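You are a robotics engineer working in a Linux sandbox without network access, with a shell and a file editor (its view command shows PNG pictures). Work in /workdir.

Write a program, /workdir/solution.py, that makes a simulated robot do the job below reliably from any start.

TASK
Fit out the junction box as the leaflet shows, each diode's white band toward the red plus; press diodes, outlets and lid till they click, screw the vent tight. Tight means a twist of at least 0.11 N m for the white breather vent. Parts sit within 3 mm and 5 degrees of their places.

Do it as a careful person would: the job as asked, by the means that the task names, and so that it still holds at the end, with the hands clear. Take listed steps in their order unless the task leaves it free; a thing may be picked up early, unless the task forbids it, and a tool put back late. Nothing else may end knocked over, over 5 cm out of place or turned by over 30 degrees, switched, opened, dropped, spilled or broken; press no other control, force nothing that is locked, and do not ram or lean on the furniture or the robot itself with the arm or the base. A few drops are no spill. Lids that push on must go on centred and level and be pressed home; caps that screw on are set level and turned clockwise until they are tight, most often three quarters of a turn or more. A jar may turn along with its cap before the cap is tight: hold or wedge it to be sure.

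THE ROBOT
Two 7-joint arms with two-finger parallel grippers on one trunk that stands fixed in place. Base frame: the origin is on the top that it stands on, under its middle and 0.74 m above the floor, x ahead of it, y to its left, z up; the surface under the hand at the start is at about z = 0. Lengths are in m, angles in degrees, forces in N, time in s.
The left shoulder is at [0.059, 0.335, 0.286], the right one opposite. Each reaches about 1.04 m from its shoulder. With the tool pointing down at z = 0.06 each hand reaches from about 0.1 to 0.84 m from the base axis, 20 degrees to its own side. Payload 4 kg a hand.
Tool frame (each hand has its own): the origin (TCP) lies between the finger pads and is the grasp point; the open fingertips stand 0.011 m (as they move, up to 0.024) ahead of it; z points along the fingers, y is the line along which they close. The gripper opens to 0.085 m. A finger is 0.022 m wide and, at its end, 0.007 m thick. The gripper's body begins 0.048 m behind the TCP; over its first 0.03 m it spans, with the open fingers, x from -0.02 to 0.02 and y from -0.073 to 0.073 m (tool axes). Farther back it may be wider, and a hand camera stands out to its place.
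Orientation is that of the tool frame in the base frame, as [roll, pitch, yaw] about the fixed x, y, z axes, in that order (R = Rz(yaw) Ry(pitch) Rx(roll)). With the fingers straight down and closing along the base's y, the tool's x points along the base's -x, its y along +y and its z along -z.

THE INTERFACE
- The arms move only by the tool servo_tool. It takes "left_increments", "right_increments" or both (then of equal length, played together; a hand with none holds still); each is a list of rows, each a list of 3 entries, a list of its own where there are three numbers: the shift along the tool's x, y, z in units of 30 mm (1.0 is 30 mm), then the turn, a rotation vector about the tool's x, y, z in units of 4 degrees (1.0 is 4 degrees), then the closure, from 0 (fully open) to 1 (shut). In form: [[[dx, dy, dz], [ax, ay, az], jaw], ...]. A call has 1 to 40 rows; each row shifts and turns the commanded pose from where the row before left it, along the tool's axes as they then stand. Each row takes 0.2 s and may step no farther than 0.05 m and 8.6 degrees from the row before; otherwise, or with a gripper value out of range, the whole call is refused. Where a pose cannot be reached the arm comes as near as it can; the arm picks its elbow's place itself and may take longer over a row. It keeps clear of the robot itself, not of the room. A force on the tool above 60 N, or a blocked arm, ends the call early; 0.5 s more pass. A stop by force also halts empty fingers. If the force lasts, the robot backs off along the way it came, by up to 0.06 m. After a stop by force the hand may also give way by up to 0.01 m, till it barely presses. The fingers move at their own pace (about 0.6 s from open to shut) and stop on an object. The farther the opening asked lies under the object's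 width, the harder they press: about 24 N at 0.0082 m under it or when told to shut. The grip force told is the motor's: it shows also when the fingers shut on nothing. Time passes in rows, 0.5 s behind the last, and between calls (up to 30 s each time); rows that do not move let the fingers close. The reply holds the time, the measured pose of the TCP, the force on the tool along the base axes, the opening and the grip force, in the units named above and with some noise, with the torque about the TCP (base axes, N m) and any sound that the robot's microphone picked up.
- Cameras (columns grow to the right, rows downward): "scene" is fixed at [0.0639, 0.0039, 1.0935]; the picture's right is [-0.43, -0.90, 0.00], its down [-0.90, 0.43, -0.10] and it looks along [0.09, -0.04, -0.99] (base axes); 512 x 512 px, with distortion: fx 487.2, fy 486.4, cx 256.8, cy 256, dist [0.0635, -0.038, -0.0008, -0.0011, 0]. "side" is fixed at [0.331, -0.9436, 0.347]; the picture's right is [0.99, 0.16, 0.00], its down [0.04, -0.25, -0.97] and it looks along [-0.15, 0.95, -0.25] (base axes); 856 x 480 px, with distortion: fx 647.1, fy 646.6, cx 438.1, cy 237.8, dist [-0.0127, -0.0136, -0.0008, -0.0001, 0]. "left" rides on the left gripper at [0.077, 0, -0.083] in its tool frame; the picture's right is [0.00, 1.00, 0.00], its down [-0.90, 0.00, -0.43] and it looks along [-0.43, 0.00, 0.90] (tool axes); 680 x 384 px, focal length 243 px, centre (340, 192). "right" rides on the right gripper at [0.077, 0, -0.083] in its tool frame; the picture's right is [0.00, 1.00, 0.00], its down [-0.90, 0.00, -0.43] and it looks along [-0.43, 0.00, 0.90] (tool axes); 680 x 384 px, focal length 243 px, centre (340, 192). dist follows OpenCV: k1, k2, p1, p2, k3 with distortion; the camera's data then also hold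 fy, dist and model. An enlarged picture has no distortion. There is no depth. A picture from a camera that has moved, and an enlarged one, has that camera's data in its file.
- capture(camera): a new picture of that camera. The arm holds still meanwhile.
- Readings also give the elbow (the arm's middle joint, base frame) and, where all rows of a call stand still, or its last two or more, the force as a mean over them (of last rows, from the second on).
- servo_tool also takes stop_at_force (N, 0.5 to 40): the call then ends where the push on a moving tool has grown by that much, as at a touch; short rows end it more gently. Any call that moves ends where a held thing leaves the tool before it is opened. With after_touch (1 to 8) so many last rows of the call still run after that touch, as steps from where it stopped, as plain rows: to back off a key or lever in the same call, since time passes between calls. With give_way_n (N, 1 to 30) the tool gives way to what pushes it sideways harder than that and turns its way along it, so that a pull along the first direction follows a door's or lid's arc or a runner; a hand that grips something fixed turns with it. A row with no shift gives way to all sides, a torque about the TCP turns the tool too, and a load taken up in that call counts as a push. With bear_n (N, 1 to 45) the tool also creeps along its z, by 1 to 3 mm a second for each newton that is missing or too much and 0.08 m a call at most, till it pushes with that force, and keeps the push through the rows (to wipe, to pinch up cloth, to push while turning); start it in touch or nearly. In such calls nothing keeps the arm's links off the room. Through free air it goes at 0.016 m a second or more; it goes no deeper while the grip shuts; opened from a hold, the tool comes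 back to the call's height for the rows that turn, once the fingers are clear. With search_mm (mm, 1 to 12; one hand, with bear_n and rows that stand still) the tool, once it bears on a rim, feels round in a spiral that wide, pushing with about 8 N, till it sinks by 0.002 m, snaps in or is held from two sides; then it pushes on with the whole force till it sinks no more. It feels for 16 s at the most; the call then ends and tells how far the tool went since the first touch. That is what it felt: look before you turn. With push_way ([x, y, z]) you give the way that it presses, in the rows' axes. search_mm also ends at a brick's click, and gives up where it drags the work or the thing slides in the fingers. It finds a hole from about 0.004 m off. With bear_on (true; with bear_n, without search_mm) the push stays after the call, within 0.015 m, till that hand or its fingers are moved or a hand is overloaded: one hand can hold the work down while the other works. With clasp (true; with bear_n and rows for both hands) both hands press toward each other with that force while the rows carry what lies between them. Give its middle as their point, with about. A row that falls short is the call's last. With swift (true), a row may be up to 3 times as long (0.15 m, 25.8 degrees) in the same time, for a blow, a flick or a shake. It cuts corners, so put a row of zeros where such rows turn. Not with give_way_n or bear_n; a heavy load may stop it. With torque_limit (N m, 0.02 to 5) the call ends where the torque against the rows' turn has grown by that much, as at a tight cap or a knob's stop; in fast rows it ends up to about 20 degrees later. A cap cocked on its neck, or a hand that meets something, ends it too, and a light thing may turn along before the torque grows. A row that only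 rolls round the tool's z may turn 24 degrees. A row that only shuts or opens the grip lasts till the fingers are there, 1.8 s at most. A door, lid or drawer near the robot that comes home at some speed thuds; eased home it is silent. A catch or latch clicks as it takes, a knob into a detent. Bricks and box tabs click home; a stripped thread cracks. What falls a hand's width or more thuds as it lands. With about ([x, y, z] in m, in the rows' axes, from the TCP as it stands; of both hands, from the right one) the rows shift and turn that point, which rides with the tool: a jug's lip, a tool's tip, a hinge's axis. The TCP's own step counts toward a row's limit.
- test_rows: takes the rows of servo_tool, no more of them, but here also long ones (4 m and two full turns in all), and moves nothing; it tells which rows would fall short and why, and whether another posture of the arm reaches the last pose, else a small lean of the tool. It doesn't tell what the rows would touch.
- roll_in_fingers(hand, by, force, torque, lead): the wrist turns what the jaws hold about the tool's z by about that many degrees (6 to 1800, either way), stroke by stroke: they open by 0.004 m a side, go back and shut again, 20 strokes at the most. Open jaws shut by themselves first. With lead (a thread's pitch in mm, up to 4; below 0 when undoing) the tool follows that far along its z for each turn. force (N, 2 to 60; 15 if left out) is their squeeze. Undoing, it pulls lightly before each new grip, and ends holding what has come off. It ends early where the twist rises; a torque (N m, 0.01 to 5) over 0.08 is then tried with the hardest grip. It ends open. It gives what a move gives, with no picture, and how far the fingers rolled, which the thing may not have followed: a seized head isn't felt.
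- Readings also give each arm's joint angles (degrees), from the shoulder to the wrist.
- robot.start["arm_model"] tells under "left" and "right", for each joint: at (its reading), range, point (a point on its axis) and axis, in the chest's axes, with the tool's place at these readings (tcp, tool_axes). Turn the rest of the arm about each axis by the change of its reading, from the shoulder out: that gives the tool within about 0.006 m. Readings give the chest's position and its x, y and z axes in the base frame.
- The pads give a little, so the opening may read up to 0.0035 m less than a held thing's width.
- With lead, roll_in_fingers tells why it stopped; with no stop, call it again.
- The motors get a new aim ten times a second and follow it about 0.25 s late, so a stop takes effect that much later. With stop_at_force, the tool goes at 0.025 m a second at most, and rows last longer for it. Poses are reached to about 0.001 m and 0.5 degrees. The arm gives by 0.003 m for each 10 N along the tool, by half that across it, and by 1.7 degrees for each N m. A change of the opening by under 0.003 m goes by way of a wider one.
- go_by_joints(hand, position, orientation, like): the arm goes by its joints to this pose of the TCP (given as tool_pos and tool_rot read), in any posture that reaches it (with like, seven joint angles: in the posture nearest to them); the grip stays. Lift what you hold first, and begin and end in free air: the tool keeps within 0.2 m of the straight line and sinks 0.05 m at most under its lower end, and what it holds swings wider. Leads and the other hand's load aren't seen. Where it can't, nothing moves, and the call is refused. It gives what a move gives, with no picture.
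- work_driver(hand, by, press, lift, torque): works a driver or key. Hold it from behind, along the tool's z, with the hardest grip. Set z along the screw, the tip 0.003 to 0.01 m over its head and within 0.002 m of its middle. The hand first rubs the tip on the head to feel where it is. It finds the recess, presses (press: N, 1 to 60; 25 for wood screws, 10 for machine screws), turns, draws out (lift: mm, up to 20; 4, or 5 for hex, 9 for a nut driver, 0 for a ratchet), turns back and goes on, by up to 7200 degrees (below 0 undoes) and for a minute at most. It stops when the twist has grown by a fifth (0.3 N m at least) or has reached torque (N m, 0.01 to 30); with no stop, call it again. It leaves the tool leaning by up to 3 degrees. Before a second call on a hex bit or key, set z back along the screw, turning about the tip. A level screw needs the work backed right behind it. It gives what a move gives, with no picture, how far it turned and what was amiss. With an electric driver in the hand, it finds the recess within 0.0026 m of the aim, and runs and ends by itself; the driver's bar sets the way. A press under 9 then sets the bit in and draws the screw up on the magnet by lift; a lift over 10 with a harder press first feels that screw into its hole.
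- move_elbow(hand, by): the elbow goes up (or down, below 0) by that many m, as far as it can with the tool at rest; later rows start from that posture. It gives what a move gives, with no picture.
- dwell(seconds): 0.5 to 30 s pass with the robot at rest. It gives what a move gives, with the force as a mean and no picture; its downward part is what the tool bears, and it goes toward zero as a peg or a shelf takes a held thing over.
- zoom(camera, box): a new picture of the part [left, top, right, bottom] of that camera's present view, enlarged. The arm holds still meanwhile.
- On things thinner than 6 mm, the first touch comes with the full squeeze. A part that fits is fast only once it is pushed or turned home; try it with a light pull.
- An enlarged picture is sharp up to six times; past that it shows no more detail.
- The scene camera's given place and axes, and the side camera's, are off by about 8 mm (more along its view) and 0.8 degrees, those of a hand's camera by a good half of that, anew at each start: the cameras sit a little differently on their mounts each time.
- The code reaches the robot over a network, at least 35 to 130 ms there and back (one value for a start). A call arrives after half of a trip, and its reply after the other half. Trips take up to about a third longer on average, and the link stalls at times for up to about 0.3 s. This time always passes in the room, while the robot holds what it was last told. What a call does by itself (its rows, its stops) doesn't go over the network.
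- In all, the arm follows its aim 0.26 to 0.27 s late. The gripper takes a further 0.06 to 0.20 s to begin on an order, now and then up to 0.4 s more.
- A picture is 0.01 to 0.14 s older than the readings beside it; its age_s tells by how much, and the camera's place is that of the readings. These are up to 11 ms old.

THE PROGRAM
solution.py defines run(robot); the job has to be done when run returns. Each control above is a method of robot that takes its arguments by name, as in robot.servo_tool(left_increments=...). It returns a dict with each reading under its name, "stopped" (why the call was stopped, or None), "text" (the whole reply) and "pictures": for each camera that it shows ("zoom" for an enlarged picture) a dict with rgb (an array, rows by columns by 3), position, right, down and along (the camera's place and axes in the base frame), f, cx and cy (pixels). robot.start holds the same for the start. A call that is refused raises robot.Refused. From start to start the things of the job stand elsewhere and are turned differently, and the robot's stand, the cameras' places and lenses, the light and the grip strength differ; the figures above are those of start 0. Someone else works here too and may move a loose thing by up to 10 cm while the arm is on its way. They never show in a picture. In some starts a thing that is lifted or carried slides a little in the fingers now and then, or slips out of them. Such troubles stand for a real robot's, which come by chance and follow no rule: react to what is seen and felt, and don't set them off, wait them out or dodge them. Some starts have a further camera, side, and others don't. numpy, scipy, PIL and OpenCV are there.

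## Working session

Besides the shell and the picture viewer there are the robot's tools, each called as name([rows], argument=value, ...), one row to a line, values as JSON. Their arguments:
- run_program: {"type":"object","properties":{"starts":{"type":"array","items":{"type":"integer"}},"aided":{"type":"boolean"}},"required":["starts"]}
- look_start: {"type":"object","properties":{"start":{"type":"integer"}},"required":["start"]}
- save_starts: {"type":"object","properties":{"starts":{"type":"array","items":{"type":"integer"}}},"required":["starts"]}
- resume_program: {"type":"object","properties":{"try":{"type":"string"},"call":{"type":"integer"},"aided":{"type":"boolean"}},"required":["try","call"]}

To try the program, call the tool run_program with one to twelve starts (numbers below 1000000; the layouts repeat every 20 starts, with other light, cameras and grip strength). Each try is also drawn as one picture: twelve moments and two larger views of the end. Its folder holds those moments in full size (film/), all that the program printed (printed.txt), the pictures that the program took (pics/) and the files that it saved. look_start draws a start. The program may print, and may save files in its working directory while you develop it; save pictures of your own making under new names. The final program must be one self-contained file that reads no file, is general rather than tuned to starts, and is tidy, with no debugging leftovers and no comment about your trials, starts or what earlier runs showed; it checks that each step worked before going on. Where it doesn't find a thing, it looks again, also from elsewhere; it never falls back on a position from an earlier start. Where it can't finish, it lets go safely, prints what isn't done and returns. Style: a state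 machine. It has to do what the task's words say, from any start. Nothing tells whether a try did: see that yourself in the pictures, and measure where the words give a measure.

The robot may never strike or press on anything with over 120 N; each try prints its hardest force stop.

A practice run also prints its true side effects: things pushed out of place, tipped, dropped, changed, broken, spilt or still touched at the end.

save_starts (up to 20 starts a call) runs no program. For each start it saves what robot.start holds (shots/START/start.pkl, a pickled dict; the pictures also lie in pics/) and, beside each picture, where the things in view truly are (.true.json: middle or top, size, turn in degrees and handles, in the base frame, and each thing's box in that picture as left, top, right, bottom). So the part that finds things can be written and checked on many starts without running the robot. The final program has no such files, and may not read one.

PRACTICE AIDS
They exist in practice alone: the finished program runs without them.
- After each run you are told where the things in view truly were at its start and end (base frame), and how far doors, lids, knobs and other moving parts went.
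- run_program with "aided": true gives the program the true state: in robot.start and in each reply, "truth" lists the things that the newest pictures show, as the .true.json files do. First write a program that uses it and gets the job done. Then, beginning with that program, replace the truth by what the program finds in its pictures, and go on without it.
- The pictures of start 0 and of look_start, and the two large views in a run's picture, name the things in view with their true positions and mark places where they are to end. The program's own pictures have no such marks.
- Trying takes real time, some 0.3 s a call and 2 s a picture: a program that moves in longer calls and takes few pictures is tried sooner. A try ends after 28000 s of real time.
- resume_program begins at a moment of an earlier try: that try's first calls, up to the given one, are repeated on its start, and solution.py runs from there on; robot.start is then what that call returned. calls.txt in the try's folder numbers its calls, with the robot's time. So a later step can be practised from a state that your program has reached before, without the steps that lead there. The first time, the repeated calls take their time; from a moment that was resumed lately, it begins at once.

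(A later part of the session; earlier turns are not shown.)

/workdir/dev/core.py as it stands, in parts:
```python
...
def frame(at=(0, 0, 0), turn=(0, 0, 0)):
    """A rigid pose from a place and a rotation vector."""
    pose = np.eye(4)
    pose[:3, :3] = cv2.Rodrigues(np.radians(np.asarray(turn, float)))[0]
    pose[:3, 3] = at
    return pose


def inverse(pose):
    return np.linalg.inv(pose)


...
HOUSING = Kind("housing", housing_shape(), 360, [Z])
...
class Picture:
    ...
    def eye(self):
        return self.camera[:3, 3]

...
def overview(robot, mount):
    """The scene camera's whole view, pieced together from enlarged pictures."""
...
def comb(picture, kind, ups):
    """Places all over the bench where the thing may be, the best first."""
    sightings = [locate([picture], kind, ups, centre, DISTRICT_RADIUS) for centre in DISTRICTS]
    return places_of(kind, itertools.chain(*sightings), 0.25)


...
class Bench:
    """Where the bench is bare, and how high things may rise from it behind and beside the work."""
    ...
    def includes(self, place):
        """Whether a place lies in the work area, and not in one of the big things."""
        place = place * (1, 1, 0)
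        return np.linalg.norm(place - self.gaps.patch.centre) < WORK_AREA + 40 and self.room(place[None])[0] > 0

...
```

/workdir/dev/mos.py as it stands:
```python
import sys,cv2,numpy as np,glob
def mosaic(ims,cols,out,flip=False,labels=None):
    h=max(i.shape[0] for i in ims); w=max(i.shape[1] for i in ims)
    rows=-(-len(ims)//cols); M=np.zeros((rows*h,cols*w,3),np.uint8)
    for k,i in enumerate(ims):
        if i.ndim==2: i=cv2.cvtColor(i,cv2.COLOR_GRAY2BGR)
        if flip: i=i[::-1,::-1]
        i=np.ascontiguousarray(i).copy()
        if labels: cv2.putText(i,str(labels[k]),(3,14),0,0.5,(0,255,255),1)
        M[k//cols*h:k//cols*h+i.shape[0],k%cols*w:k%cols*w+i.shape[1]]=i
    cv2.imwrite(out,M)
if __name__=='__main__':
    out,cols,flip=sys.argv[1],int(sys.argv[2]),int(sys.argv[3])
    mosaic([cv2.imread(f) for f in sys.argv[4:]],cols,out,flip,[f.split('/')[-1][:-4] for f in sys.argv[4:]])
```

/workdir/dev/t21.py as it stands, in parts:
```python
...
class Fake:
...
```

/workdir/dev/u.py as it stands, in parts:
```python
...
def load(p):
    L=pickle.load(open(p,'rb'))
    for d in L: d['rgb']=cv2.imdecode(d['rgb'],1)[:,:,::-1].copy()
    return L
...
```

View /workdir/view/a.png

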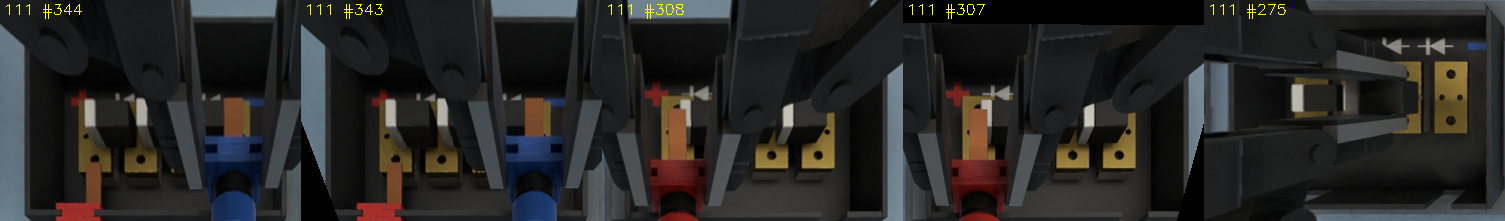

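View /workdir/runs/038_start115/film.png

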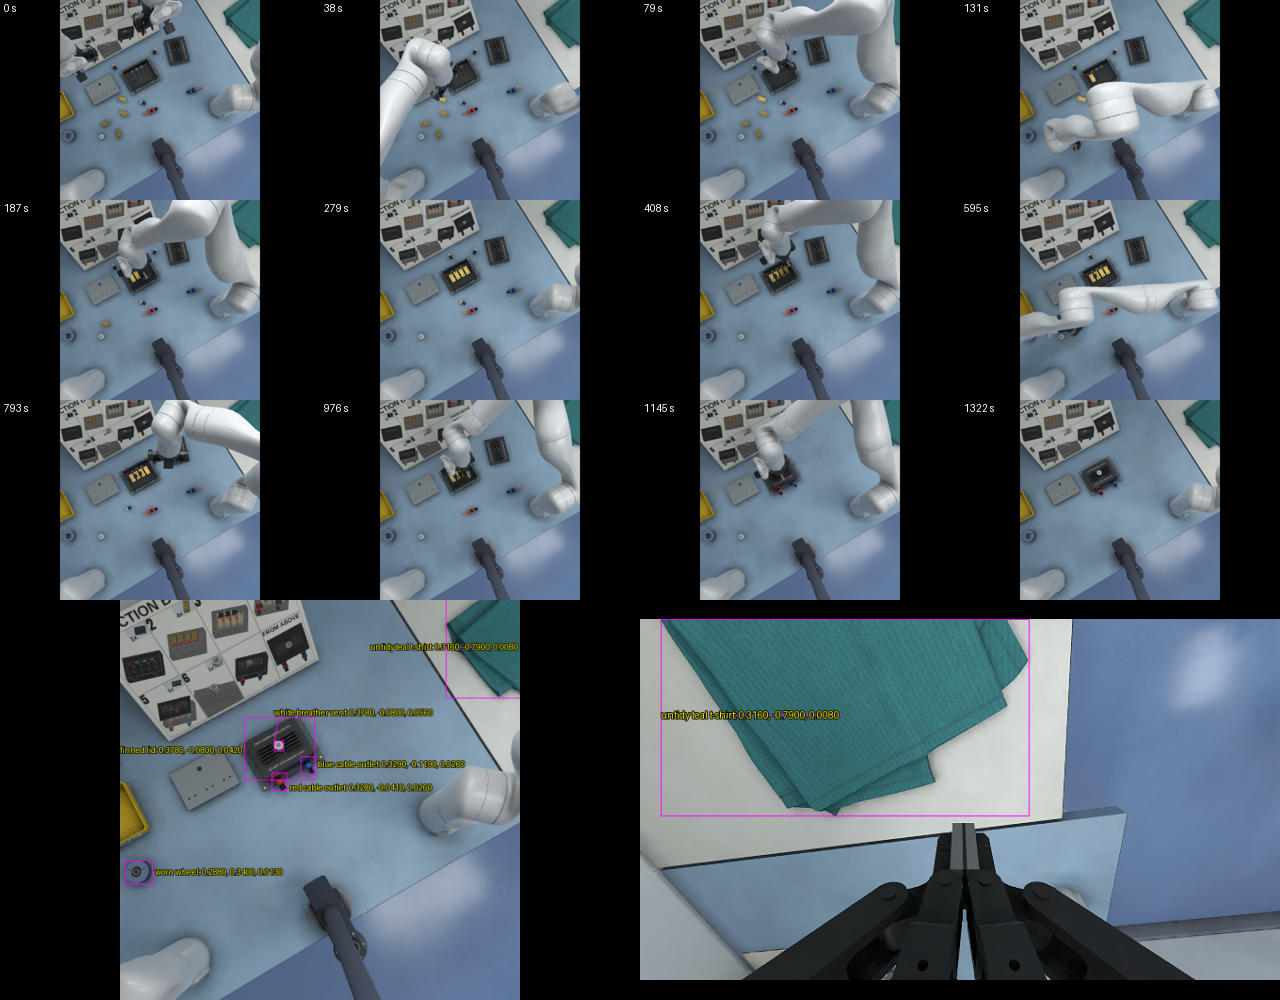

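run_program(starts=[119,120,121,122,123,124,125,126,127,128])

```text
start 119: the program ran to its end; ended at 738 s after 424 calls; force stops 0; side effects: none; picture: runs/039_start119/film.png
truly, at the start (base frame, m): brass terminal block middle [0.157, 0.263, 0.005], turned -89.0 degrees; brass terminal block middle [0.48, -0.09, 0.005], turned 45.0 degrees; brass terminal block middle [0.308, 0.212, 0.005], turned 117.0 degrees; brass terminal block middle [0.178, 0.367, 0.005], turned -7.0 degrees; bypass diode middle [0.349, 0.313, 0.01], turned -65.0 degrees; bypass diode middle [0.488, 0.239, 0.01], turned -36.0 degrees; bypass diode middle [0.302, 0.285, 0.01], turned 47.0 degrees; red cable outlet middle [0.183, -0.14, 0.01], turned -32.0 degrees; blue cable outlet middle [0.257, -0.192, 0.01], turned -12.0 degrees; finned lid middle [0.432, -0.267, 0.011], turned 66.0 degrees; white breather vent middle [0.234, 0.099, 0.01], turned -174.0 degrees; junction box housing middle [0.378, 0.02, 0.021], turned -90.0 degrees; roller leaflet middle [0.637, 0.58, 0.133], turned -90.0 degrees; scrap tray middle [0.428, 0.43, 0.015], turned -90.0 degrees; junction box leaflet middle [0.628, 0.029, 0.133], turned -89.0 degrees; diode board middle [0.408, 0.21, 0.006], turned -90.0 degrees
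truly, at the end (base frame, m): brass terminal block middle [0.384, 0.007, 0.015], turned -90.0 degrees; brass terminal block middle [0.384, -0.019, 0.015], turned 90.0 degrees; brass terminal block middle [0.384, 0.059, 0.015], turned 90.0 degrees; brass terminal block middle [0.384, 0.033, 0.015], turned -90.0 degrees; bypass diode middle [0.384, 0.046, 0.023], turned -90.0 degrees; bypass diode middle [0.384, -0.006, 0.023], turned -90.0 degrees; bypass diode middle [0.384, 0.02, 0.023], turned -90.0 degrees; red cable outlet middle [0.328, 0.059, 0.026], turned -90.0 degrees; blue cable outlet middle [0.329, -0.019, 0.026], turned -90.0 degrees; finned lid middle [0.378, 0.02, 0.042], turned 90.0 degrees; white breather vent middle [0.378, 0.02, 0.056], turned 118.0 degrees; untidy teal t-shirt middle [0.316, -0.69, 0.008], its own corners (two of the hem, then the upper outer ends) [[0.125, -0.597, 0.002], [0.232, -0.51, 0.002], [0.13, -0.699, 0.008], [0.117, -0.623, 0.001]], the middle of its top edge [0.453, -0.503, 0.011], 33% lying open; roller parts board middle [0.368, 0.72, 0.01], turned -90.0 degrees; worn wheel middle [0.288, 0.44, 0.013], turned -90.0 degrees; new wheel middle [0.428, 0.72, 0.021], turned -90.0 degrees; scrap tray middle [0.428, 0.43, 0.015], turned -90.0 degrees
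pick: the blue outlet is not where it should be
All parts are fitted.

start 120: the program ran to its end; ended at 1873 s after 827 calls; force stops 0; side effects: none; picture: runs/039_start120/film.png
truly, at the start (base frame, m): brass terminal block middle [0.181, -0.068, 0.005], turned 87.0 degrees; brass terminal block middle [0.493, 0.075, 0.005], turned 7.0 degrees; brass terminal block middle [0.157, 0.243, 0.005], turned 107.0 degrees; brass terminal block middle [0.498, -0.159, 0.005], turned -107.0 degrees; bypass diode middle [0.259, 0.055, 0.01], turned 89.0 degrees; bypass diode middle [0.512, -0.009, 0.01], turned 124.0 degrees; bypass diode middle [0.278, 0.215, 0.01], turned 79.0 degrees; red cable outlet middle [0.338, -0.26, 0.01], turned 92.0 degrees; blue cable outlet middle [0.08, -0.208, 0.01], turned 92.0 degrees; finned lid middle [0.456, -0.283, 0.011], turned 102.0 degrees; white breather vent middle [0.284, -0.109, 0.01], turned -91.0 degrees; junction box leaflet middle [0.637, -0.08, 0.133], turned -90.0 degrees; junction box housing middle [0.378, -0.08, 0.021], turned -90.0 degrees; diode board middle [0.408, 0.11, 0.006], turned -90.0 degrees; scrap tray middle [0.428, 0.33, 0.015], turned -90.0 degrees; worn wheel middle [0.288, 0.34, 0.013], turned -90.0 degrees
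truly, at the end (base frame, m): brass terminal block middle [0.384, -0.093, 0.015], turned -90.0 degrees; brass terminal block middle [0.384, -0.042, 0.015], turned 90.0 degrees; brass terminal block middle [0.384, -0.068, 0.015], turned 90.0 degrees; brass terminal block middle [0.384, -0.119, 0.015], turned -90.0 degrees; bypass diode middle [0.384, -0.106, 0.023], turned -90.0 degrees; bypass diode middle [0.384, -0.055, 0.023], turned -90.0 degrees; bypass diode middle [0.384, -0.08, 0.023], turned -90.0 degrees; red cable outlet middle [0.329, -0.041, 0.026], turned -90.0 degrees; blue cable outlet middle [0.329, -0.119, 0.026], turned -90.0 degrees; finned lid middle [0.457, -0.281, 0.011], turned 101.0 degrees; white breather vent middle [0.284, -0.109, 0.01], turned -91.0 degrees; roller parts board middle [0.368, 0.62, 0.01], turned -90.0 degrees; untidy teal t-shirt middle [0.316, -0.79, 0.008], its own corners (two of the hem, then the upper outer ends) [[0.125, -0.697, 0.002], [0.233, -0.61, 0.002], [0.131, -0.799, 0.008], [0.118, -0.723, 0.001]], the middle of its top edge [0.453, -0.603, 0.011], 33% lying open; new wheel middle [0.428, 0.62, 0.021], turned -90.0 degrees; worn wheel middle [0.288, 0.34, 0.013], turned -90.0 degrees
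carry: the diode has slid in the fingers
pick: the fingers do not hold the lid
find: no lid is to be seen
find: no lid is to be seen
Not done: lid, vent

start 121: the program ran to its end; ended at 734 s after 420 calls; force stops 0; side effects: none; picture: runs/039_start121/film.png
truly, at the start (base frame, m): brass terminal block middle [0.383, 0.277, 0.005], turned -33.0 degrees; brass terminal block middle [0.185, 0.014, 0.005], turned -70.0 degrees; brass terminal block middle [0.174, 0.244, 0.005], turned -41.0 degrees; brass terminal block middle [0.436, 0.041, 0.005], turned 92.0 degrees; bypass diode middle [0.232, 0.115, 0.01], turned 67.0 degrees; bypass diode middle [0.449, 0.126, 0.01], turned -67.0 degrees; bypass diode middle [0.189, 0.175, 0.01], turned 118.0 degrees; red cable outlet middle [0.215, -0.353, 0.01], turned -149.0 degrees; blue cable outlet middle [0.049, -0.143, 0.01], turned -157.0 degrees; finned lid middle [0.387, -0.333, 0.011], turned 74.0 degrees; white breather vent middle [0.351, -0.171, 0.01], turned -54.0 degrees; junction box housing middle [0.328, -0.03, 0.021], turned -90.0 degrees; junction box leaflet middle [0.587, -0.03, 0.133], turned -90.0 degrees; scrap tray middle [0.378, 0.38, 0.015], turned -90.0 degrees; diode board middle [0.358, 0.16, 0.006], turned -90.0 degrees; roller leaflet middle [0.586, 0.53, 0.133], turned -90.0 degrees
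truly, at the end (base frame, m): brass terminal block middle [0.335, -0.069, 0.015], turned -90.0 degrees; brass terminal block middle [0.334, -0.043, 0.015], turned -90.0 degrees; brass terminal block middle [0.334, -0.016, 0.015], turned -90.0 degrees; brass terminal block middle [0.334, 0.01, 0.015], turned 90.0 degrees; bypass diode middle [0.334, -0.055, 0.023], turned -90.0 degrees; bypass diode middle [0.334, -0.03, 0.023], turned -90.0 degrees; bypass diode middle [0.334, -0.003, 0.023], turned -90.0 degrees; red cable outlet middle [0.278, 0.009, 0.026], turned -90.0 degrees; blue cable outlet middle [0.279, -0.069, 0.026], turned -90.0 degrees; finned lid middle [0.328, -0.03, 0.041], turned -90.0 degrees; white breather vent middle [0.328, -0.03, 0.055], turned -47.0 degrees; untidy teal t-shirt middle [0.266, -0.74, 0.008], its own corners (two of the hem, then the upper outer ends) [[0.075, -0.647, 0.002], [0.183, -0.56, 0.002], [0.081, -0.749, 0.008], [0.068, -0.673, 0.001]], the middle of its top edge [0.403, -0.553, 0.011], 33% lying open; roller parts board middle [0.318, 0.67, 0.01], turned -90.0 degrees; new wheel middle [0.378, 0.67, 0.021], turned -90.0 degrees; worn wheel middle [0.238, 0.39, 0.013], turned -90.0 degrees; scrap tray middle [0.378, 0.38, 0.015], turned -90.0 degrees
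All parts are fitted.

start 122: the program ran to its end; ended at 800 s after 442 calls; force stops 0; side effects: none; picture: runs/039_start122/film.png
truly, at the start (base frame, m): brass terminal block middle [0.229, 0.0, 0.005], turned -74.0 degrees; brass terminal block middle [0.463, 0.224, 0.005], turned 14.0 degrees; brass terminal block middle [0.214, -0.107, 0.005], turned 49.0 degrees; brass terminal block middle [0.493, 0.103, 0.005], turned 153.0 degrees; bypass diode middle [0.485, 0.172, 0.01], turned -122.0 degrees; bypass diode middle [0.312, 0.143, 0.01], turned 5.0 degrees; bypass diode middle [0.106, -0.056, 0.01], turned 122.0 degrees; red cable outlet middle [0.266, -0.405, 0.01], turned 129.0 degrees; blue cable outlet middle [0.23, -0.249, 0.01], turned -87.0 degrees; finned lid middle [0.402, -0.34, 0.011], turned -86.0 degrees; white breather vent middle [0.321, 0.255, 0.01], turned 20.0 degrees; junction box housing middle [0.378, -0.08, 0.021], turned -90.0 degrees; junction box leaflet middle [0.637, -0.08, 0.133], turned -90.0 degrees; diode board middle [0.408, 0.11, 0.006], turned -90.0 degrees; scrap tray middle [0.428, 0.33, 0.015], turned -90.0 degrees; worn wheel middle [0.288, 0.34, 0.013], turned -90.0 degrees
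truly, at the end (base frame, m): brass terminal block middle [0.384, -0.04, 0.015], turned -90.0 degrees; brass terminal block middle [0.384, -0.119, 0.015], turned -90.0 degrees; brass terminal block middle [0.384, -0.092, 0.015], turned 91.0 degrees; brass terminal block middle [0.384, -0.066, 0.015], turned 90.0 degrees; bypass diode middle [0.384, -0.106, 0.023], turned -90.0 degrees; bypass diode middle [0.384, -0.079, 0.023], turned -90.0 degrees; bypass diode middle [0.384, -0.053, 0.023], turned -90.0 degrees; red cable outlet middle [0.329, -0.041, 0.026], turned -90.0 degrees; blue cable outlet middle [0.329, -0.119, 0.026], turned -90.0 degrees; finned lid middle [0.378, -0.08, 0.042], turned -89.0 degrees; white breather vent middle [0.378, -0.08, 0.056], turned -59.0 degrees; roller parts board middle [0.368, 0.62, 0.01], turned -90.0 degrees; untidy teal t-shirt middle [0.316, -0.79, 0.008], its own corners (two of the hem, then the upper outer ends) [[0.125, -0.697, 0.002], [0.233, -0.61, 0.002], [0.131, -0.799, 0.008], [0.118, -0.723, 0.001]], the middle of its top edge [0.453, -0.603, 0.011], 33% lying open; new wheel middle [0.428, 0.62, 0.021], turned -90.0 degrees; worn wheel middle [0.288, 0.34, 0.013], turned -90.0 degrees
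carry: stopped in row 17 (left hand): the held thing left the tool; the commanded pose is now the measured one
All parts are fitted.

start 123: the program ran to its end; ended at 755 s after 427 calls; force stops 0; side effects: none; picture: runs/039_start123/film.png
truly, at the start (base frame, m): brass terminal block middle [0.244, 0.177, 0.005], turned 73.0 degrees; brass terminal block middle [0.241, 0.113, 0.005], turned -174.0 degrees; brass terminal block middle [0.489, -0.058, 0.005], turned 57.0 degrees; brass terminal block middle [0.129, -0.03, 0.005], turned -117.0 degrees; bypass diode middle [0.291, 0.076, 0.01], turned -93.0 degrees; bypass diode middle [0.346, -0.181, 0.01], turned 17.0 degrees; bypass diode middle [0.481, -0.124, 0.01], turned -74.0 degrees; red cable outlet middle [0.25, -0.092, 0.01], turned 26.0 degrees; blue cable outlet middle [0.22, -0.237, 0.01], turned 174.0 degrees; finned lid middle [0.418, -0.304, 0.011], turned -86.0 degrees; white breather vent middle [0.269, 0.013, 0.01], turned -50.0 degrees; diode board middle [0.408, 0.11, 0.006], turned -90.0 degrees; scrap tray middle [0.428, 0.33, 0.015], turned -90.0 degrees; junction box leaflet middle [0.637, -0.08, 0.133], turned -90.0 degrees; worn wheel middle [0.288, 0.34, 0.013], turned -90.0 degrees; junction box housing middle [0.378, -0.08, 0.021], turned -90.0 degrees
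truly, at the end (base frame, m): brass terminal block middle [0.384, -0.092, 0.015], turned 90.0 degrees; brass terminal block middle [0.384, -0.118, 0.015], turned -90.0 degrees; brass terminal block middle [0.384, -0.067, 0.015], turned -90.0 degrees; brass terminal block middle [0.384, -0.041, 0.015], turned 90.0 degrees; bypass diode middle [0.384, -0.054, 0.023], turned -90.0 degrees; bypass diode middle [0.384, -0.079, 0.023], turned -90.0 degrees; bypass diode middle [0.384, -0.105, 0.023], turned -90.0 degrees; red cable outlet middle [0.329, -0.041, 0.026], turned -90.0 degrees; blue cable outlet middle [0.329, -0.119, 0.026], turned -90.0 degrees; finned lid middle [0.378, -0.079, 0.042], turned -90.0 degrees; white breather vent middle [0.378, -0.079, 0.056], turned -78.0 degrees; roller parts board middle [0.368, 0.62, 0.01], turned -90.0 degrees; untidy teal t-shirt middle [0.316, -0.79, 0.008], its own corners (two of the hem, then the upper outer ends) [[0.125, -0.697, 0.002], [0.233, -0.61, 0.002], [0.131, -0.799, 0.008], [0.118, -0.723, 0.001]], the middle of its top edge [0.453, -0.603, 0.011], 33% lying open; new wheel middle [0.428, 0.62, 0.021], turned -90.0 degrees; worn wheel middle [0.288, 0.34, 0.013], turned -90.0 degrees
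pick: the terminal block is not where it should be
All parts are fitted.

start 124: the program ran to its end; ended at 829 s after 477 calls; force stops 0; side effects: none; picture: runs/039_start124/film.png
truly, at the start (base frame, m): brass terminal block middle [0.134, 0.093, 0.005], turned -19.0 degrees; brass terminal block middle [0.254, 0.086, 0.005], turned -44.0 degrees; brass terminal block middle [0.105, 0.02, 0.005], turned 102.0 degrees; brass terminal block middle [0.233, -0.077, 0.005], turned 85.0 degrees; bypass diode middle [0.484, 0.01, 0.01], turned -129.0 degrees; bypass diode middle [0.211, -0.007, 0.01], turned 63.0 degrees; bypass diode middle [0.274, 0.264, 0.01], turned -105.0 degrees; red cable outlet middle [0.273, -0.244, 0.01], turned -15.0 degrees; blue cable outlet middle [0.151, -0.186, 0.01], turned 45.0 degrees; finned lid middle [0.427, -0.349, 0.011], turned 89.0 degrees; white breather vent middle [0.202, 0.257, 0.01], turned 19.0 degrees; scrap tray middle [0.428, 0.33, 0.015], turned -90.0 degrees; junction box housing middle [0.378, -0.08, 0.021], turned -90.0 degrees; roller leaflet middle [0.637, 0.48, 0.133], turned -90.0 degrees; worn wheel middle [0.288, 0.34, 0.013], turned -90.0 degrees; junction box leaflet middle [0.616, -0.057, 0.133], turned -89.0 degrees
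truly, at the end (base frame, m): brass terminal block middle [0.384, -0.092, 0.015], turned -90.0 degrees; brass terminal block middle [0.384, -0.04, 0.015], turned -90.0 degrees; brass terminal block middle [0.385, -0.118, 0.015], turned -90.0 degrees; brass terminal block middle [0.384, -0.066, 0.015], turned -90.0 degrees; bypass diode middle [0.384, -0.105, 0.023], turned -90.0 degrees; bypass diode middle [0.384, -0.079, 0.023], turned -90.0 degrees; bypass diode middle [0.384, -0.053, 0.023], turned -90.0 degrees; red cable outlet middle [0.329, -0.041, 0.026], turned -90.0 degrees; blue cable outlet middle [0.329, -0.119, 0.026], turned -90.0 degrees; finned lid middle [0.378, -0.08, 0.041], turned 90.0 degrees; white breather vent middle [0.378, -0.08, 0.055], turned -22.0 degrees; roller parts board middle [0.368, 0.62, 0.01], turned -90.0 degrees; untidy teal t-shirt middle [0.316, -0.79, 0.008], its own corners (two of the hem, then the upper outer ends) [[0.125, -0.697, 0.002], [0.232, -0.61, 0.002], [0.13, -0.799, 0.008], [0.117, -0.723, 0.001]], the middle of its top edge [0.453, -0.603, 0.011], 33% lying open; new wheel middle [0.428, 0.62, 0.021], turned -90.0 degrees; worn wheel middle [0.288, 0.34, 0.013], turned -90.0 degrees
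pick: the diode is not where it should be
All parts are fitted.

start 125: the program ran to its end; ended at 744 s after 420 calls; force stops 0; side effects: none; picture: runs/039_start125/film.png
truly, at the start (base frame, m): brass terminal block middle [0.273, 0.002, 0.005], turned -155.0 degrees; brass terminal block middle [0.255, -0.151, 0.005], turned -45.0 degrees; brass terminal block middle [0.132, 0.013, 0.005], turned -92.0 degrees; brass terminal block middle [0.227, 0.097, 0.005], turned 48.0 degrees; bypass diode middle [0.457, 0.012, 0.01], turned 83.0 degrees; bypass diode middle [0.202, -0.09, 0.01], turned -154.0 degrees; bypass diode middle [0.29, 0.155, 0.01], turned 36.0 degrees; red cable outlet middle [0.381, -0.386, 0.01], turned -96.0 degrees; blue cable outlet middle [0.158, -0.167, 0.01], turned 52.0 degrees; finned lid middle [0.36, -0.248, 0.011], turned -178.0 degrees; white breather vent middle [0.105, 0.146, 0.01], turned 129.0 degrees; diode board middle [0.408, 0.11, 0.006], turned -90.0 degrees; junction box leaflet middle [0.605, -0.063, 0.133], turned -97.0 degrees; scrap tray middle [0.428, 0.33, 0.015], turned -90.0 degrees; worn wheel middle [0.288, 0.34, 0.013], turned -90.0 degrees; junction box housing middle [0.378, -0.08, 0.021], turned -90.0 degrees
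truly, at the end (base frame, m): brass terminal block middle [0.384, -0.067, 0.015], turned 90.0 degrees; brass terminal block middle [0.385, -0.119, 0.015], turned -90.0 degrees; brass terminal block middle [0.384, -0.093, 0.015], turned -90.0 degrees; brass terminal block middle [0.384, -0.041, 0.015], turned -90.0 degrees; bypass diode middle [0.384, -0.106, 0.023], turned -90.0 degrees; bypass diode middle [0.384, -0.054, 0.023], turned -90.0 degrees; bypass diode middle [0.384, -0.08, 0.023], turned -90.0 degrees; red cable outlet middle [0.329, -0.041, 0.026], turned -90.0 degrees; blue cable outlet middle [0.329, -0.119, 0.026], turned -90.0 degrees; finned lid middle [0.379, -0.08, 0.042], turned 90.0 degrees; white breather vent middle [0.379, -0.08, 0.056], turned 77.0 degrees; roller parts board middle [0.368, 0.62, 0.01], turned -90.0 degrees; untidy teal t-shirt middle [0.316, -0.79, 0.008], its own corners (two of the hem, then the upper outer ends) [[0.125, -0.697, 0.002], [0.233, -0.61, 0.002], [0.131, -0.799, 0.008], [0.118, -0.723, 0.001]], the middle of its top edge [0.453, -0.603, 0.011], 33% lying open; new wheel middle [0.428, 0.62, 0.021], turned -90.0 degrees; worn wheel middle [0.288, 0.34, 0.013], turned -90.0 degrees
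All parts are fitted.

start 126: the program ran to its end; ended at 1202 s after 641 calls; force stops 0; side effects: none; picture: runs/039_start126/film.png
truly, at the start (base frame, m): brass terminal block middle [0.19, 0.206, 0.005], turned 32.0 degrees; brass terminal block middle [0.269, -0.043, 0.005], turned 66.0 degrees; brass terminal block middle [0.303, 0.23, 0.005], turned 88.0 degrees; brass terminal block middle [0.311, 0.341, 0.005], turned 30.0 degrees; bypass diode middle [0.235, 0.304, 0.01], turned 15.0 degrees; bypass diode middle [0.477, 0.068, 0.01], turned -67.0 degrees; bypass diode middle [0.174, 0.125, 0.01], turned -152.0 degrees; red cable outlet middle [0.502, -0.048, 0.01], turned 176.0 degrees; blue cable outlet middle [0.206, -0.244, 0.01], turned -28.0 degrees; finned lid middle [0.345, -0.242, 0.011], turned 37.0 degrees; white breather vent middle [0.306, -0.128, 0.01], turned -136.0 degrees; junction box leaflet middle [0.637, 0.02, 0.133], turned -90.0 degrees; junction box housing middle [0.378, 0.02, 0.021], turned -90.0 degrees; scrap tray middle [0.428, 0.43, 0.015], turned -90.0 degrees; roller leaflet middle [0.637, 0.58, 0.133], turned -90.0 degrees; worn wheel middle [0.288, 0.44, 0.013], turned -90.0 degrees
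truly, at the end (base frame, m): brass terminal block middle [0.384, 0.033, 0.015], turned 90.0 degrees; brass terminal block middle [0.384, 0.059, 0.015], turned 90.0 degrees; brass terminal block middle [0.384, -0.019, 0.015], turned -90.0 degrees; brass terminal block middle [0.384, 0.007, 0.015], turned -90.0 degrees; bypass diode middle [0.384, 0.02, 0.023], turned -90.0 degrees; bypass diode middle [0.384, -0.006, 0.023], turned -90.0 degrees; bypass diode middle [0.384, 0.046, 0.023], turned -90.0 degrees; red cable outlet middle [0.328, 0.058, 0.026], turned -90.0 degrees; blue cable outlet middle [0.329, -0.02, 0.026], turned -90.0 degrees; finned lid middle [0.378, 0.02, 0.042], turned 90.0 degrees; white breather vent middle [0.378, 0.02, 0.056], turned -161.0 degrees; untidy teal t-shirt middle [0.316, -0.69, 0.008], its own corners (two of the hem, then the upper outer ends) [[0.125, -0.597, 0.002], [0.232, -0.51, 0.002], [0.13, -0.699, 0.008], [0.117, -0.623, 0.001]], the middle of its top edge [0.453, -0.503, 0.011], 33% lying open; roller parts board middle [0.368, 0.72, 0.01], turned -90.0 degrees; worn wheel middle [0.288, 0.44, 0.013], turned -90.0 degrees; new wheel middle [0.428, 0.72, 0.021], turned -90.0 degrees; scrap tray middle [0.428, 0.43, 0.015], turned -90.0 degrees
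carry: stopped in row 8 (right hand): the held thing left the tool; the commanded pose is now the measured one
carry: stopped in row 11 (right hand): the held thing left the tool; the commanded pose is now the measured one
carry: stopped in row 10 (right hand): the held thing left the tool; the commanded pose is now the measured one
set_down: stopped in row 27 (right hand): the held thing left the tool; the commanded pose is now the measured one
All parts are fitted.

start 127: the program ran to its end; ended at 821 s after 458 calls; force stops 0; side effects: none; picture: runs/039_start127/film.png
truly, at the start (base frame, m): brass terminal block middle [0.28, 0.25, 0.005], turned -16.0 degrees; brass terminal block middle [0.269, -0.013, 0.005], turned -51.0 degrees; brass terminal block middle [0.246, -0.076, 0.005], turned -157.0 degrees; brass terminal block middle [0.277, -0.336, 0.005], turned 29.0 degrees; bypass diode middle [0.503, -0.085, 0.01], turned -82.0 degrees; bypass diode middle [0.139, 0.214, 0.01], turned 103.0 degrees; bypass diode middle [0.265, 0.109, 0.01], turned 144.0 degrees; red cable outlet middle [0.093, -0.031, 0.01], turned -160.0 degrees; blue cable outlet middle [0.363, -0.227, 0.01], turned -96.0 degrees; finned lid middle [0.377, -0.387, 0.011], turned 81.0 degrees; white breather vent middle [0.498, 0.077, 0.01], turned -45.0 degrees; junction box housing middle [0.378, -0.08, 0.021], turned -90.0 degrees; junction box leaflet middle [0.637, -0.08, 0.133], turned -90.0 degrees; diode board middle [0.408, 0.11, 0.006], turned -90.0 degrees; scrap tray middle [0.428, 0.33, 0.015], turned -90.0 degrees; worn wheel middle [0.288, 0.34, 0.013], turned -90.0 degrees
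truly, at the end (base frame, m): brass terminal block middle [0.384, -0.093, 0.015], turned 91.0 degrees; brass terminal block middle [0.385, -0.118, 0.015], turned -89.0 degrees; brass terminal block middle [0.384, -0.067, 0.015], turned -89.0 degrees; brass terminal block middle [0.384, -0.04, 0.015], turned 90.0 degrees; bypass diode middle [0.384, -0.105, 0.023], turned -90.0 degrees; bypass diode middle [0.384, -0.08, 0.023], turned -90.0 degrees; bypass diode middle [0.384, -0.053, 0.023], turned -90.0 degrees; red cable outlet middle [0.328, -0.041, 0.026], turned -90.0 degrees; blue cable outlet middle [0.329, -0.119, 0.026], turned -90.0 degrees; finned lid middle [0.378, -0.079, 0.042], turned 90.0 degrees; white breather vent middle [0.378, -0.079, 0.056], turned -36.0 degrees; untidy teal t-shirt middle [0.316, -0.79, 0.008], its own corners (two of the hem, then the upper outer ends) [[0.125, -0.697, 0.002], [0.233, -0.61, 0.002], [0.131, -0.799, 0.008], [0.118, -0.723, 0.001]], the middle of its top edge [0.453, -0.603, 0.011], 33% lying open; roller parts board middle [0.368, 0.62, 0.01], turned -90.0 degrees; new wheel middle [0.428, 0.62, 0.021], turned -90.0 degrees; worn wheel middle [0.288, 0.34, 0.013], turned -90.0 degrees
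carry: stopped in row 9 (right hand): the held thing left the tool; the commanded pose is now the measured one
pick: the terminal block is not where it should be
All parts are fitted.

start 128: the program ran to its end; ended at 935 s after 537 calls; force stops 0; side effects: none; picture: runs/039_start128/film.png
truly, at the start (base frame, m): brass terminal block middle [0.278, 0.233, 0.005], turned -17.0 degrees; brass terminal block middle [0.315, 0.157, 0.005], turned 164.0 degrees; brass terminal block middle [0.42, 0.325, 0.005], turned -60.0 degrees; brass terminal block middle [0.3, 0.343, 0.005], turned 72.0 degrees; bypass diode middle [0.364, -0.122, 0.01], turned -79.0 degrees; bypass diode middle [0.496, 0.078, 0.01], turned 31.0 degrees; bypass diode middle [0.3, 0.057, 0.01], turned 63.0 degrees; red cable outlet middle [0.197, -0.141, 0.01], turned -67.0 degrees; blue cable outlet middle [0.113, -0.188, 0.01], turned -174.0 degrees; finned lid middle [0.377, -0.236, 0.011], turned 37.0 degrees; white breather vent middle [0.239, 0.181, 0.01], turned -88.0 degrees; junction box leaflet middle [0.632, 0.031, 0.133], turned -89.0 degrees; junction box housing middle [0.378, 0.02, 0.021], turned -90.0 degrees; diode board middle [0.408, 0.21, 0.006], turned -90.0 degrees; scrap tray middle [0.428, 0.43, 0.015], turned -90.0 degrees; worn wheel middle [0.288, 0.44, 0.013], turned -90.0 degrees
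truly, at the end (base frame, m): brass terminal block middle [0.384, 0.034, 0.015], turned -90.0 degrees; brass terminal block middle [0.384, -0.019, 0.015], turned 90.0 degrees; brass terminal block middle [0.384, 0.06, 0.015], turned 90.0 degrees; brass terminal block middle [0.384, 0.007, 0.015], turned 90.0 degrees; bypass diode middle [0.384, 0.02, 0.023], turned -90.0 degrees; bypass diode middle [0.384, 0.047, 0.023], turned -90.0 degrees; bypass diode middle [0.384, -0.006, 0.023], turned -90.0 degrees; red cable outlet middle [0.328, 0.059, 0.026], turned -90.0 degrees; blue cable outlet middle [0.329, -0.019, 0.026], turned -90.0 degrees; finned lid middle [0.378, 0.021, 0.042], turned 91.0 degrees; white breather vent middle [0.378, 0.021, 0.056], turned -120.0 degrees; untidy teal t-shirt middle [0.316, -0.69, 0.008], its own corners (two of the hem, then the upper outer ends) [[0.125, -0.597, 0.002], [0.233, -0.51, 0.002], [0.131, -0.699, 0.008], [0.118, -0.623, 0.001]], the middle of its top edge [0.453, -0.503, 0.011], 33% lying open; roller parts board middle [0.368, 0.72, 0.01], turned -90.0 degrees; worn wheel middle [0.288, 0.44, 0.013], turned -90.0 degrees; new wheel middle [0.428, 0.72, 0.021], turned -90.0 degrees; scrap tray middle [0.428, 0.43, 0.015], turned -90.0 degrees
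carry: stopped in row 22 (left hand): the held thing left the tool; the commanded pose is now the measured one
All parts are fitted.
```

```bash
cd /workdir/dev && cat > t24.py <<'E'
import json,glob,cv2,numpy as np,itertools,core as C,u
from t21 import Fake,rd
from mos import mosaic
run='../runs/039_start120'
fs=sorted(glob.glob(run+'/pics/*_zoom.png'),key=lambda f:int(f.split('/')[-1].split('_')[0]))
sc=[f for f in fs if json.load(open(f[:-3]+'json'))['position'][2]>0.8]
print([f[-12:-9] for f in sc[::9]])
F=Fake(run); F.t=iter(sc); mount=np.eye(4)
P=[C.overview(F,mount) for _ in sc[::9]]
H=C.frame((378,-80,0)); pl=C.comb(P[0],C.HOUSING,[C.Z])[0]-C.HOUSING.middle
mount[:]=C.inverse(P[0].given)@C.frame(H[:3,3]-pl)@P[0].given
ims=[]
for p in P:
    b=C.Bench(p,H); L=C.comb(p,C.LID,[C.Z]); print([(x.round(),b.includes(x)) for x in L], b.includes(np.array([457,-281,11.])))
    ims.append(cv2.resize(p.rgb[:,:,::-1].astype(np.uint8),(512,512),interpolation=cv2.INTER_AREA))
mosaic(ims,3,'../view/a.png')
i=fs.index(sc[9]); g=fs[i-10:i]+fs[i+9:i+14]
mosaic([cv2.resize(cv2.imread(f),(300,170),interpolation=cv2.INTER_AREA) for f in g],5,'../view/b.png',labels=[f.split('/')[-1] for f in g])
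E
OMP_NUM_THREADS=1 python3 t24.py
```

```text
['009', '433', '666']
[(array([ 457., -284.,   11.]), np.True_)] True
[] True
[] True
```

View /workdir/view/a.png

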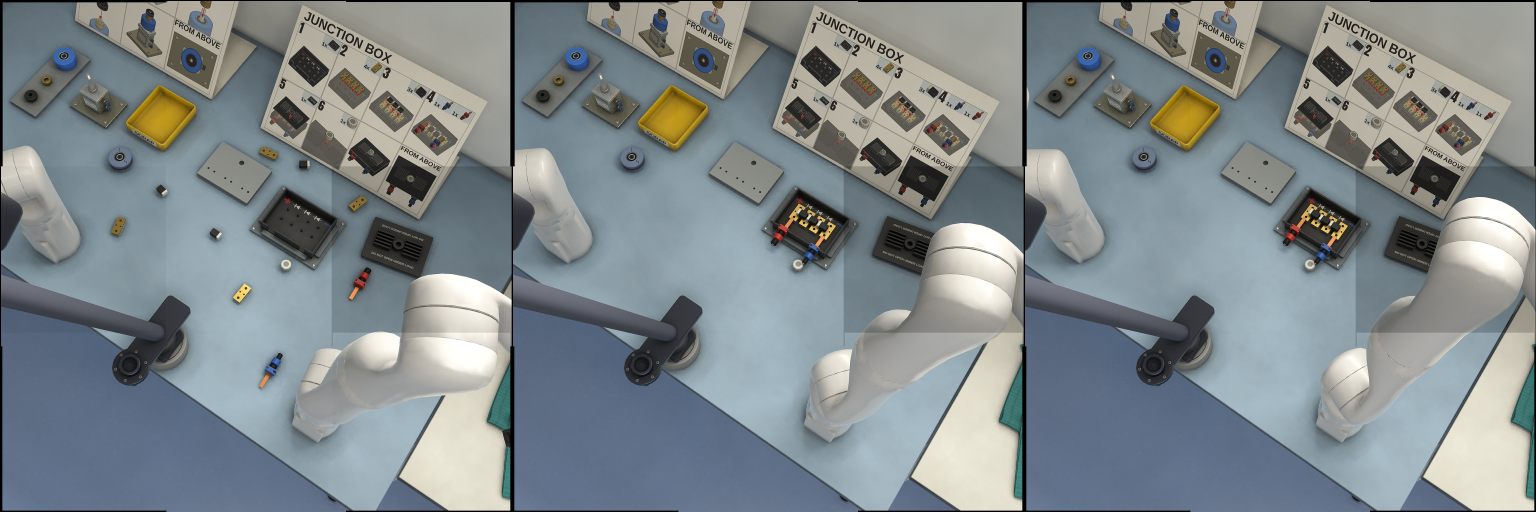

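View /workdir/view/b.png

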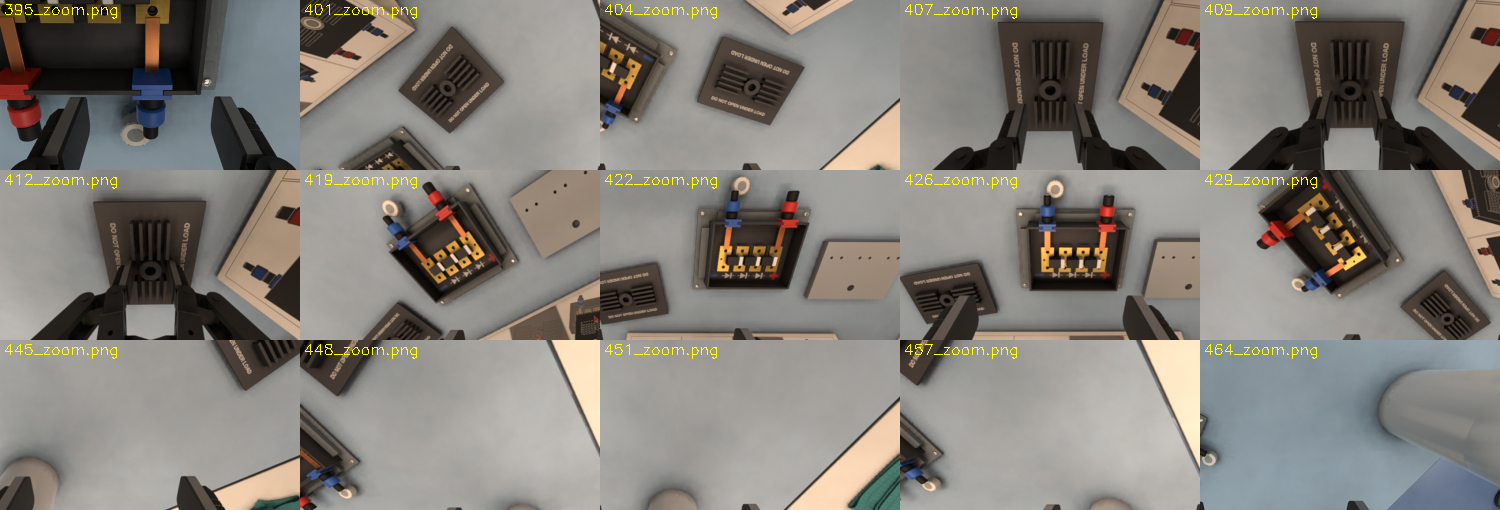

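```bash
cd /workdir/dev && cat >> t24.py <<'E'
for p in P:
    b=C.Bench(p,H); print([tuple(int(v) for v in g[:2]) for g in C.SEARCH_GRID if not b.includes(g)])
pos={}
for f in glob.glob('../runs/*/pics/000_scene.json'):
    pos[int(f.split('start')[1].split('/')[0])]=json.load(open(f))['position']
a=np.array(list(pos.values())); print(len(a),np.percentile(a,[0,5,25,50,75,95,100],axis=0),pos[120])
print(sorted((round(v[1],2),round(v[0],2),round(v[2],2),k) for k,v in pos.items() if abs(v[1])>.25))
E
OMP_NUM_THREADS=1 python3 t24.py
```

```text
['009', '433', '666']
[(array([ 457., -284.,   11.]), np.True_)] True
[] True
[] True
[(300, 480), (140, 480), (460, -480), (460, 480)]
[(300, 480), (140, 480), (460, -320), (460, -480), (460, 480)]
[(300, 480), (140, 480), (460, -320), (460, -480), (460, 480)]
112 [[-0.3   -0.665  0.614]
 [-0.21  -0.221  0.97 ]
 [-0.094 -0.073  1.007]
 [-0.029  0.022  1.042]
 [ 0.058  0.081  1.128]
 [ 0.164  0.253  1.403]
 [ 0.55   0.689  1.474]] [-0.2002, -0.3549, 1.3536]
[(-0.67, 0.55, 0.61, 53), (-0.37, -0.13, 1.27, 3), (-0.35, -0.2, 1.35, 120), (-0.31, -0.16, 1.29, 30), (0.25, -0.2, 1.39, 61), (0.25, -0.08, 1.0, 8), (0.26, -0.04, 1.39, 100), (0.27, -0.07, 1.33, 9), (0.27, 0.12, 1.0, 42), (0.31, 0.05, 0.99, 49), (0.69, 0.44, 0.67, 40)]
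```

```bash
cd /workdir; ls; wc -l solution.py src/*.py; cmp solution.py dev/safe_038.py && echo same
```

```text
__pycache__
dev
pics
runs
shots
solution.py
src
start0
view
  2036 solution.py
    24 src/00_head.py
   166 src/10_geom.py
   146 src/20_parts.py
   154 src/30_vision.py
   139 src/35_find.py
   219 src/37_stray.py
   262 src/40_arm.py
   102 src/50_bench.py
    89 src/60_grip.py
   717 src/70_job.py
  4054 total
same
```

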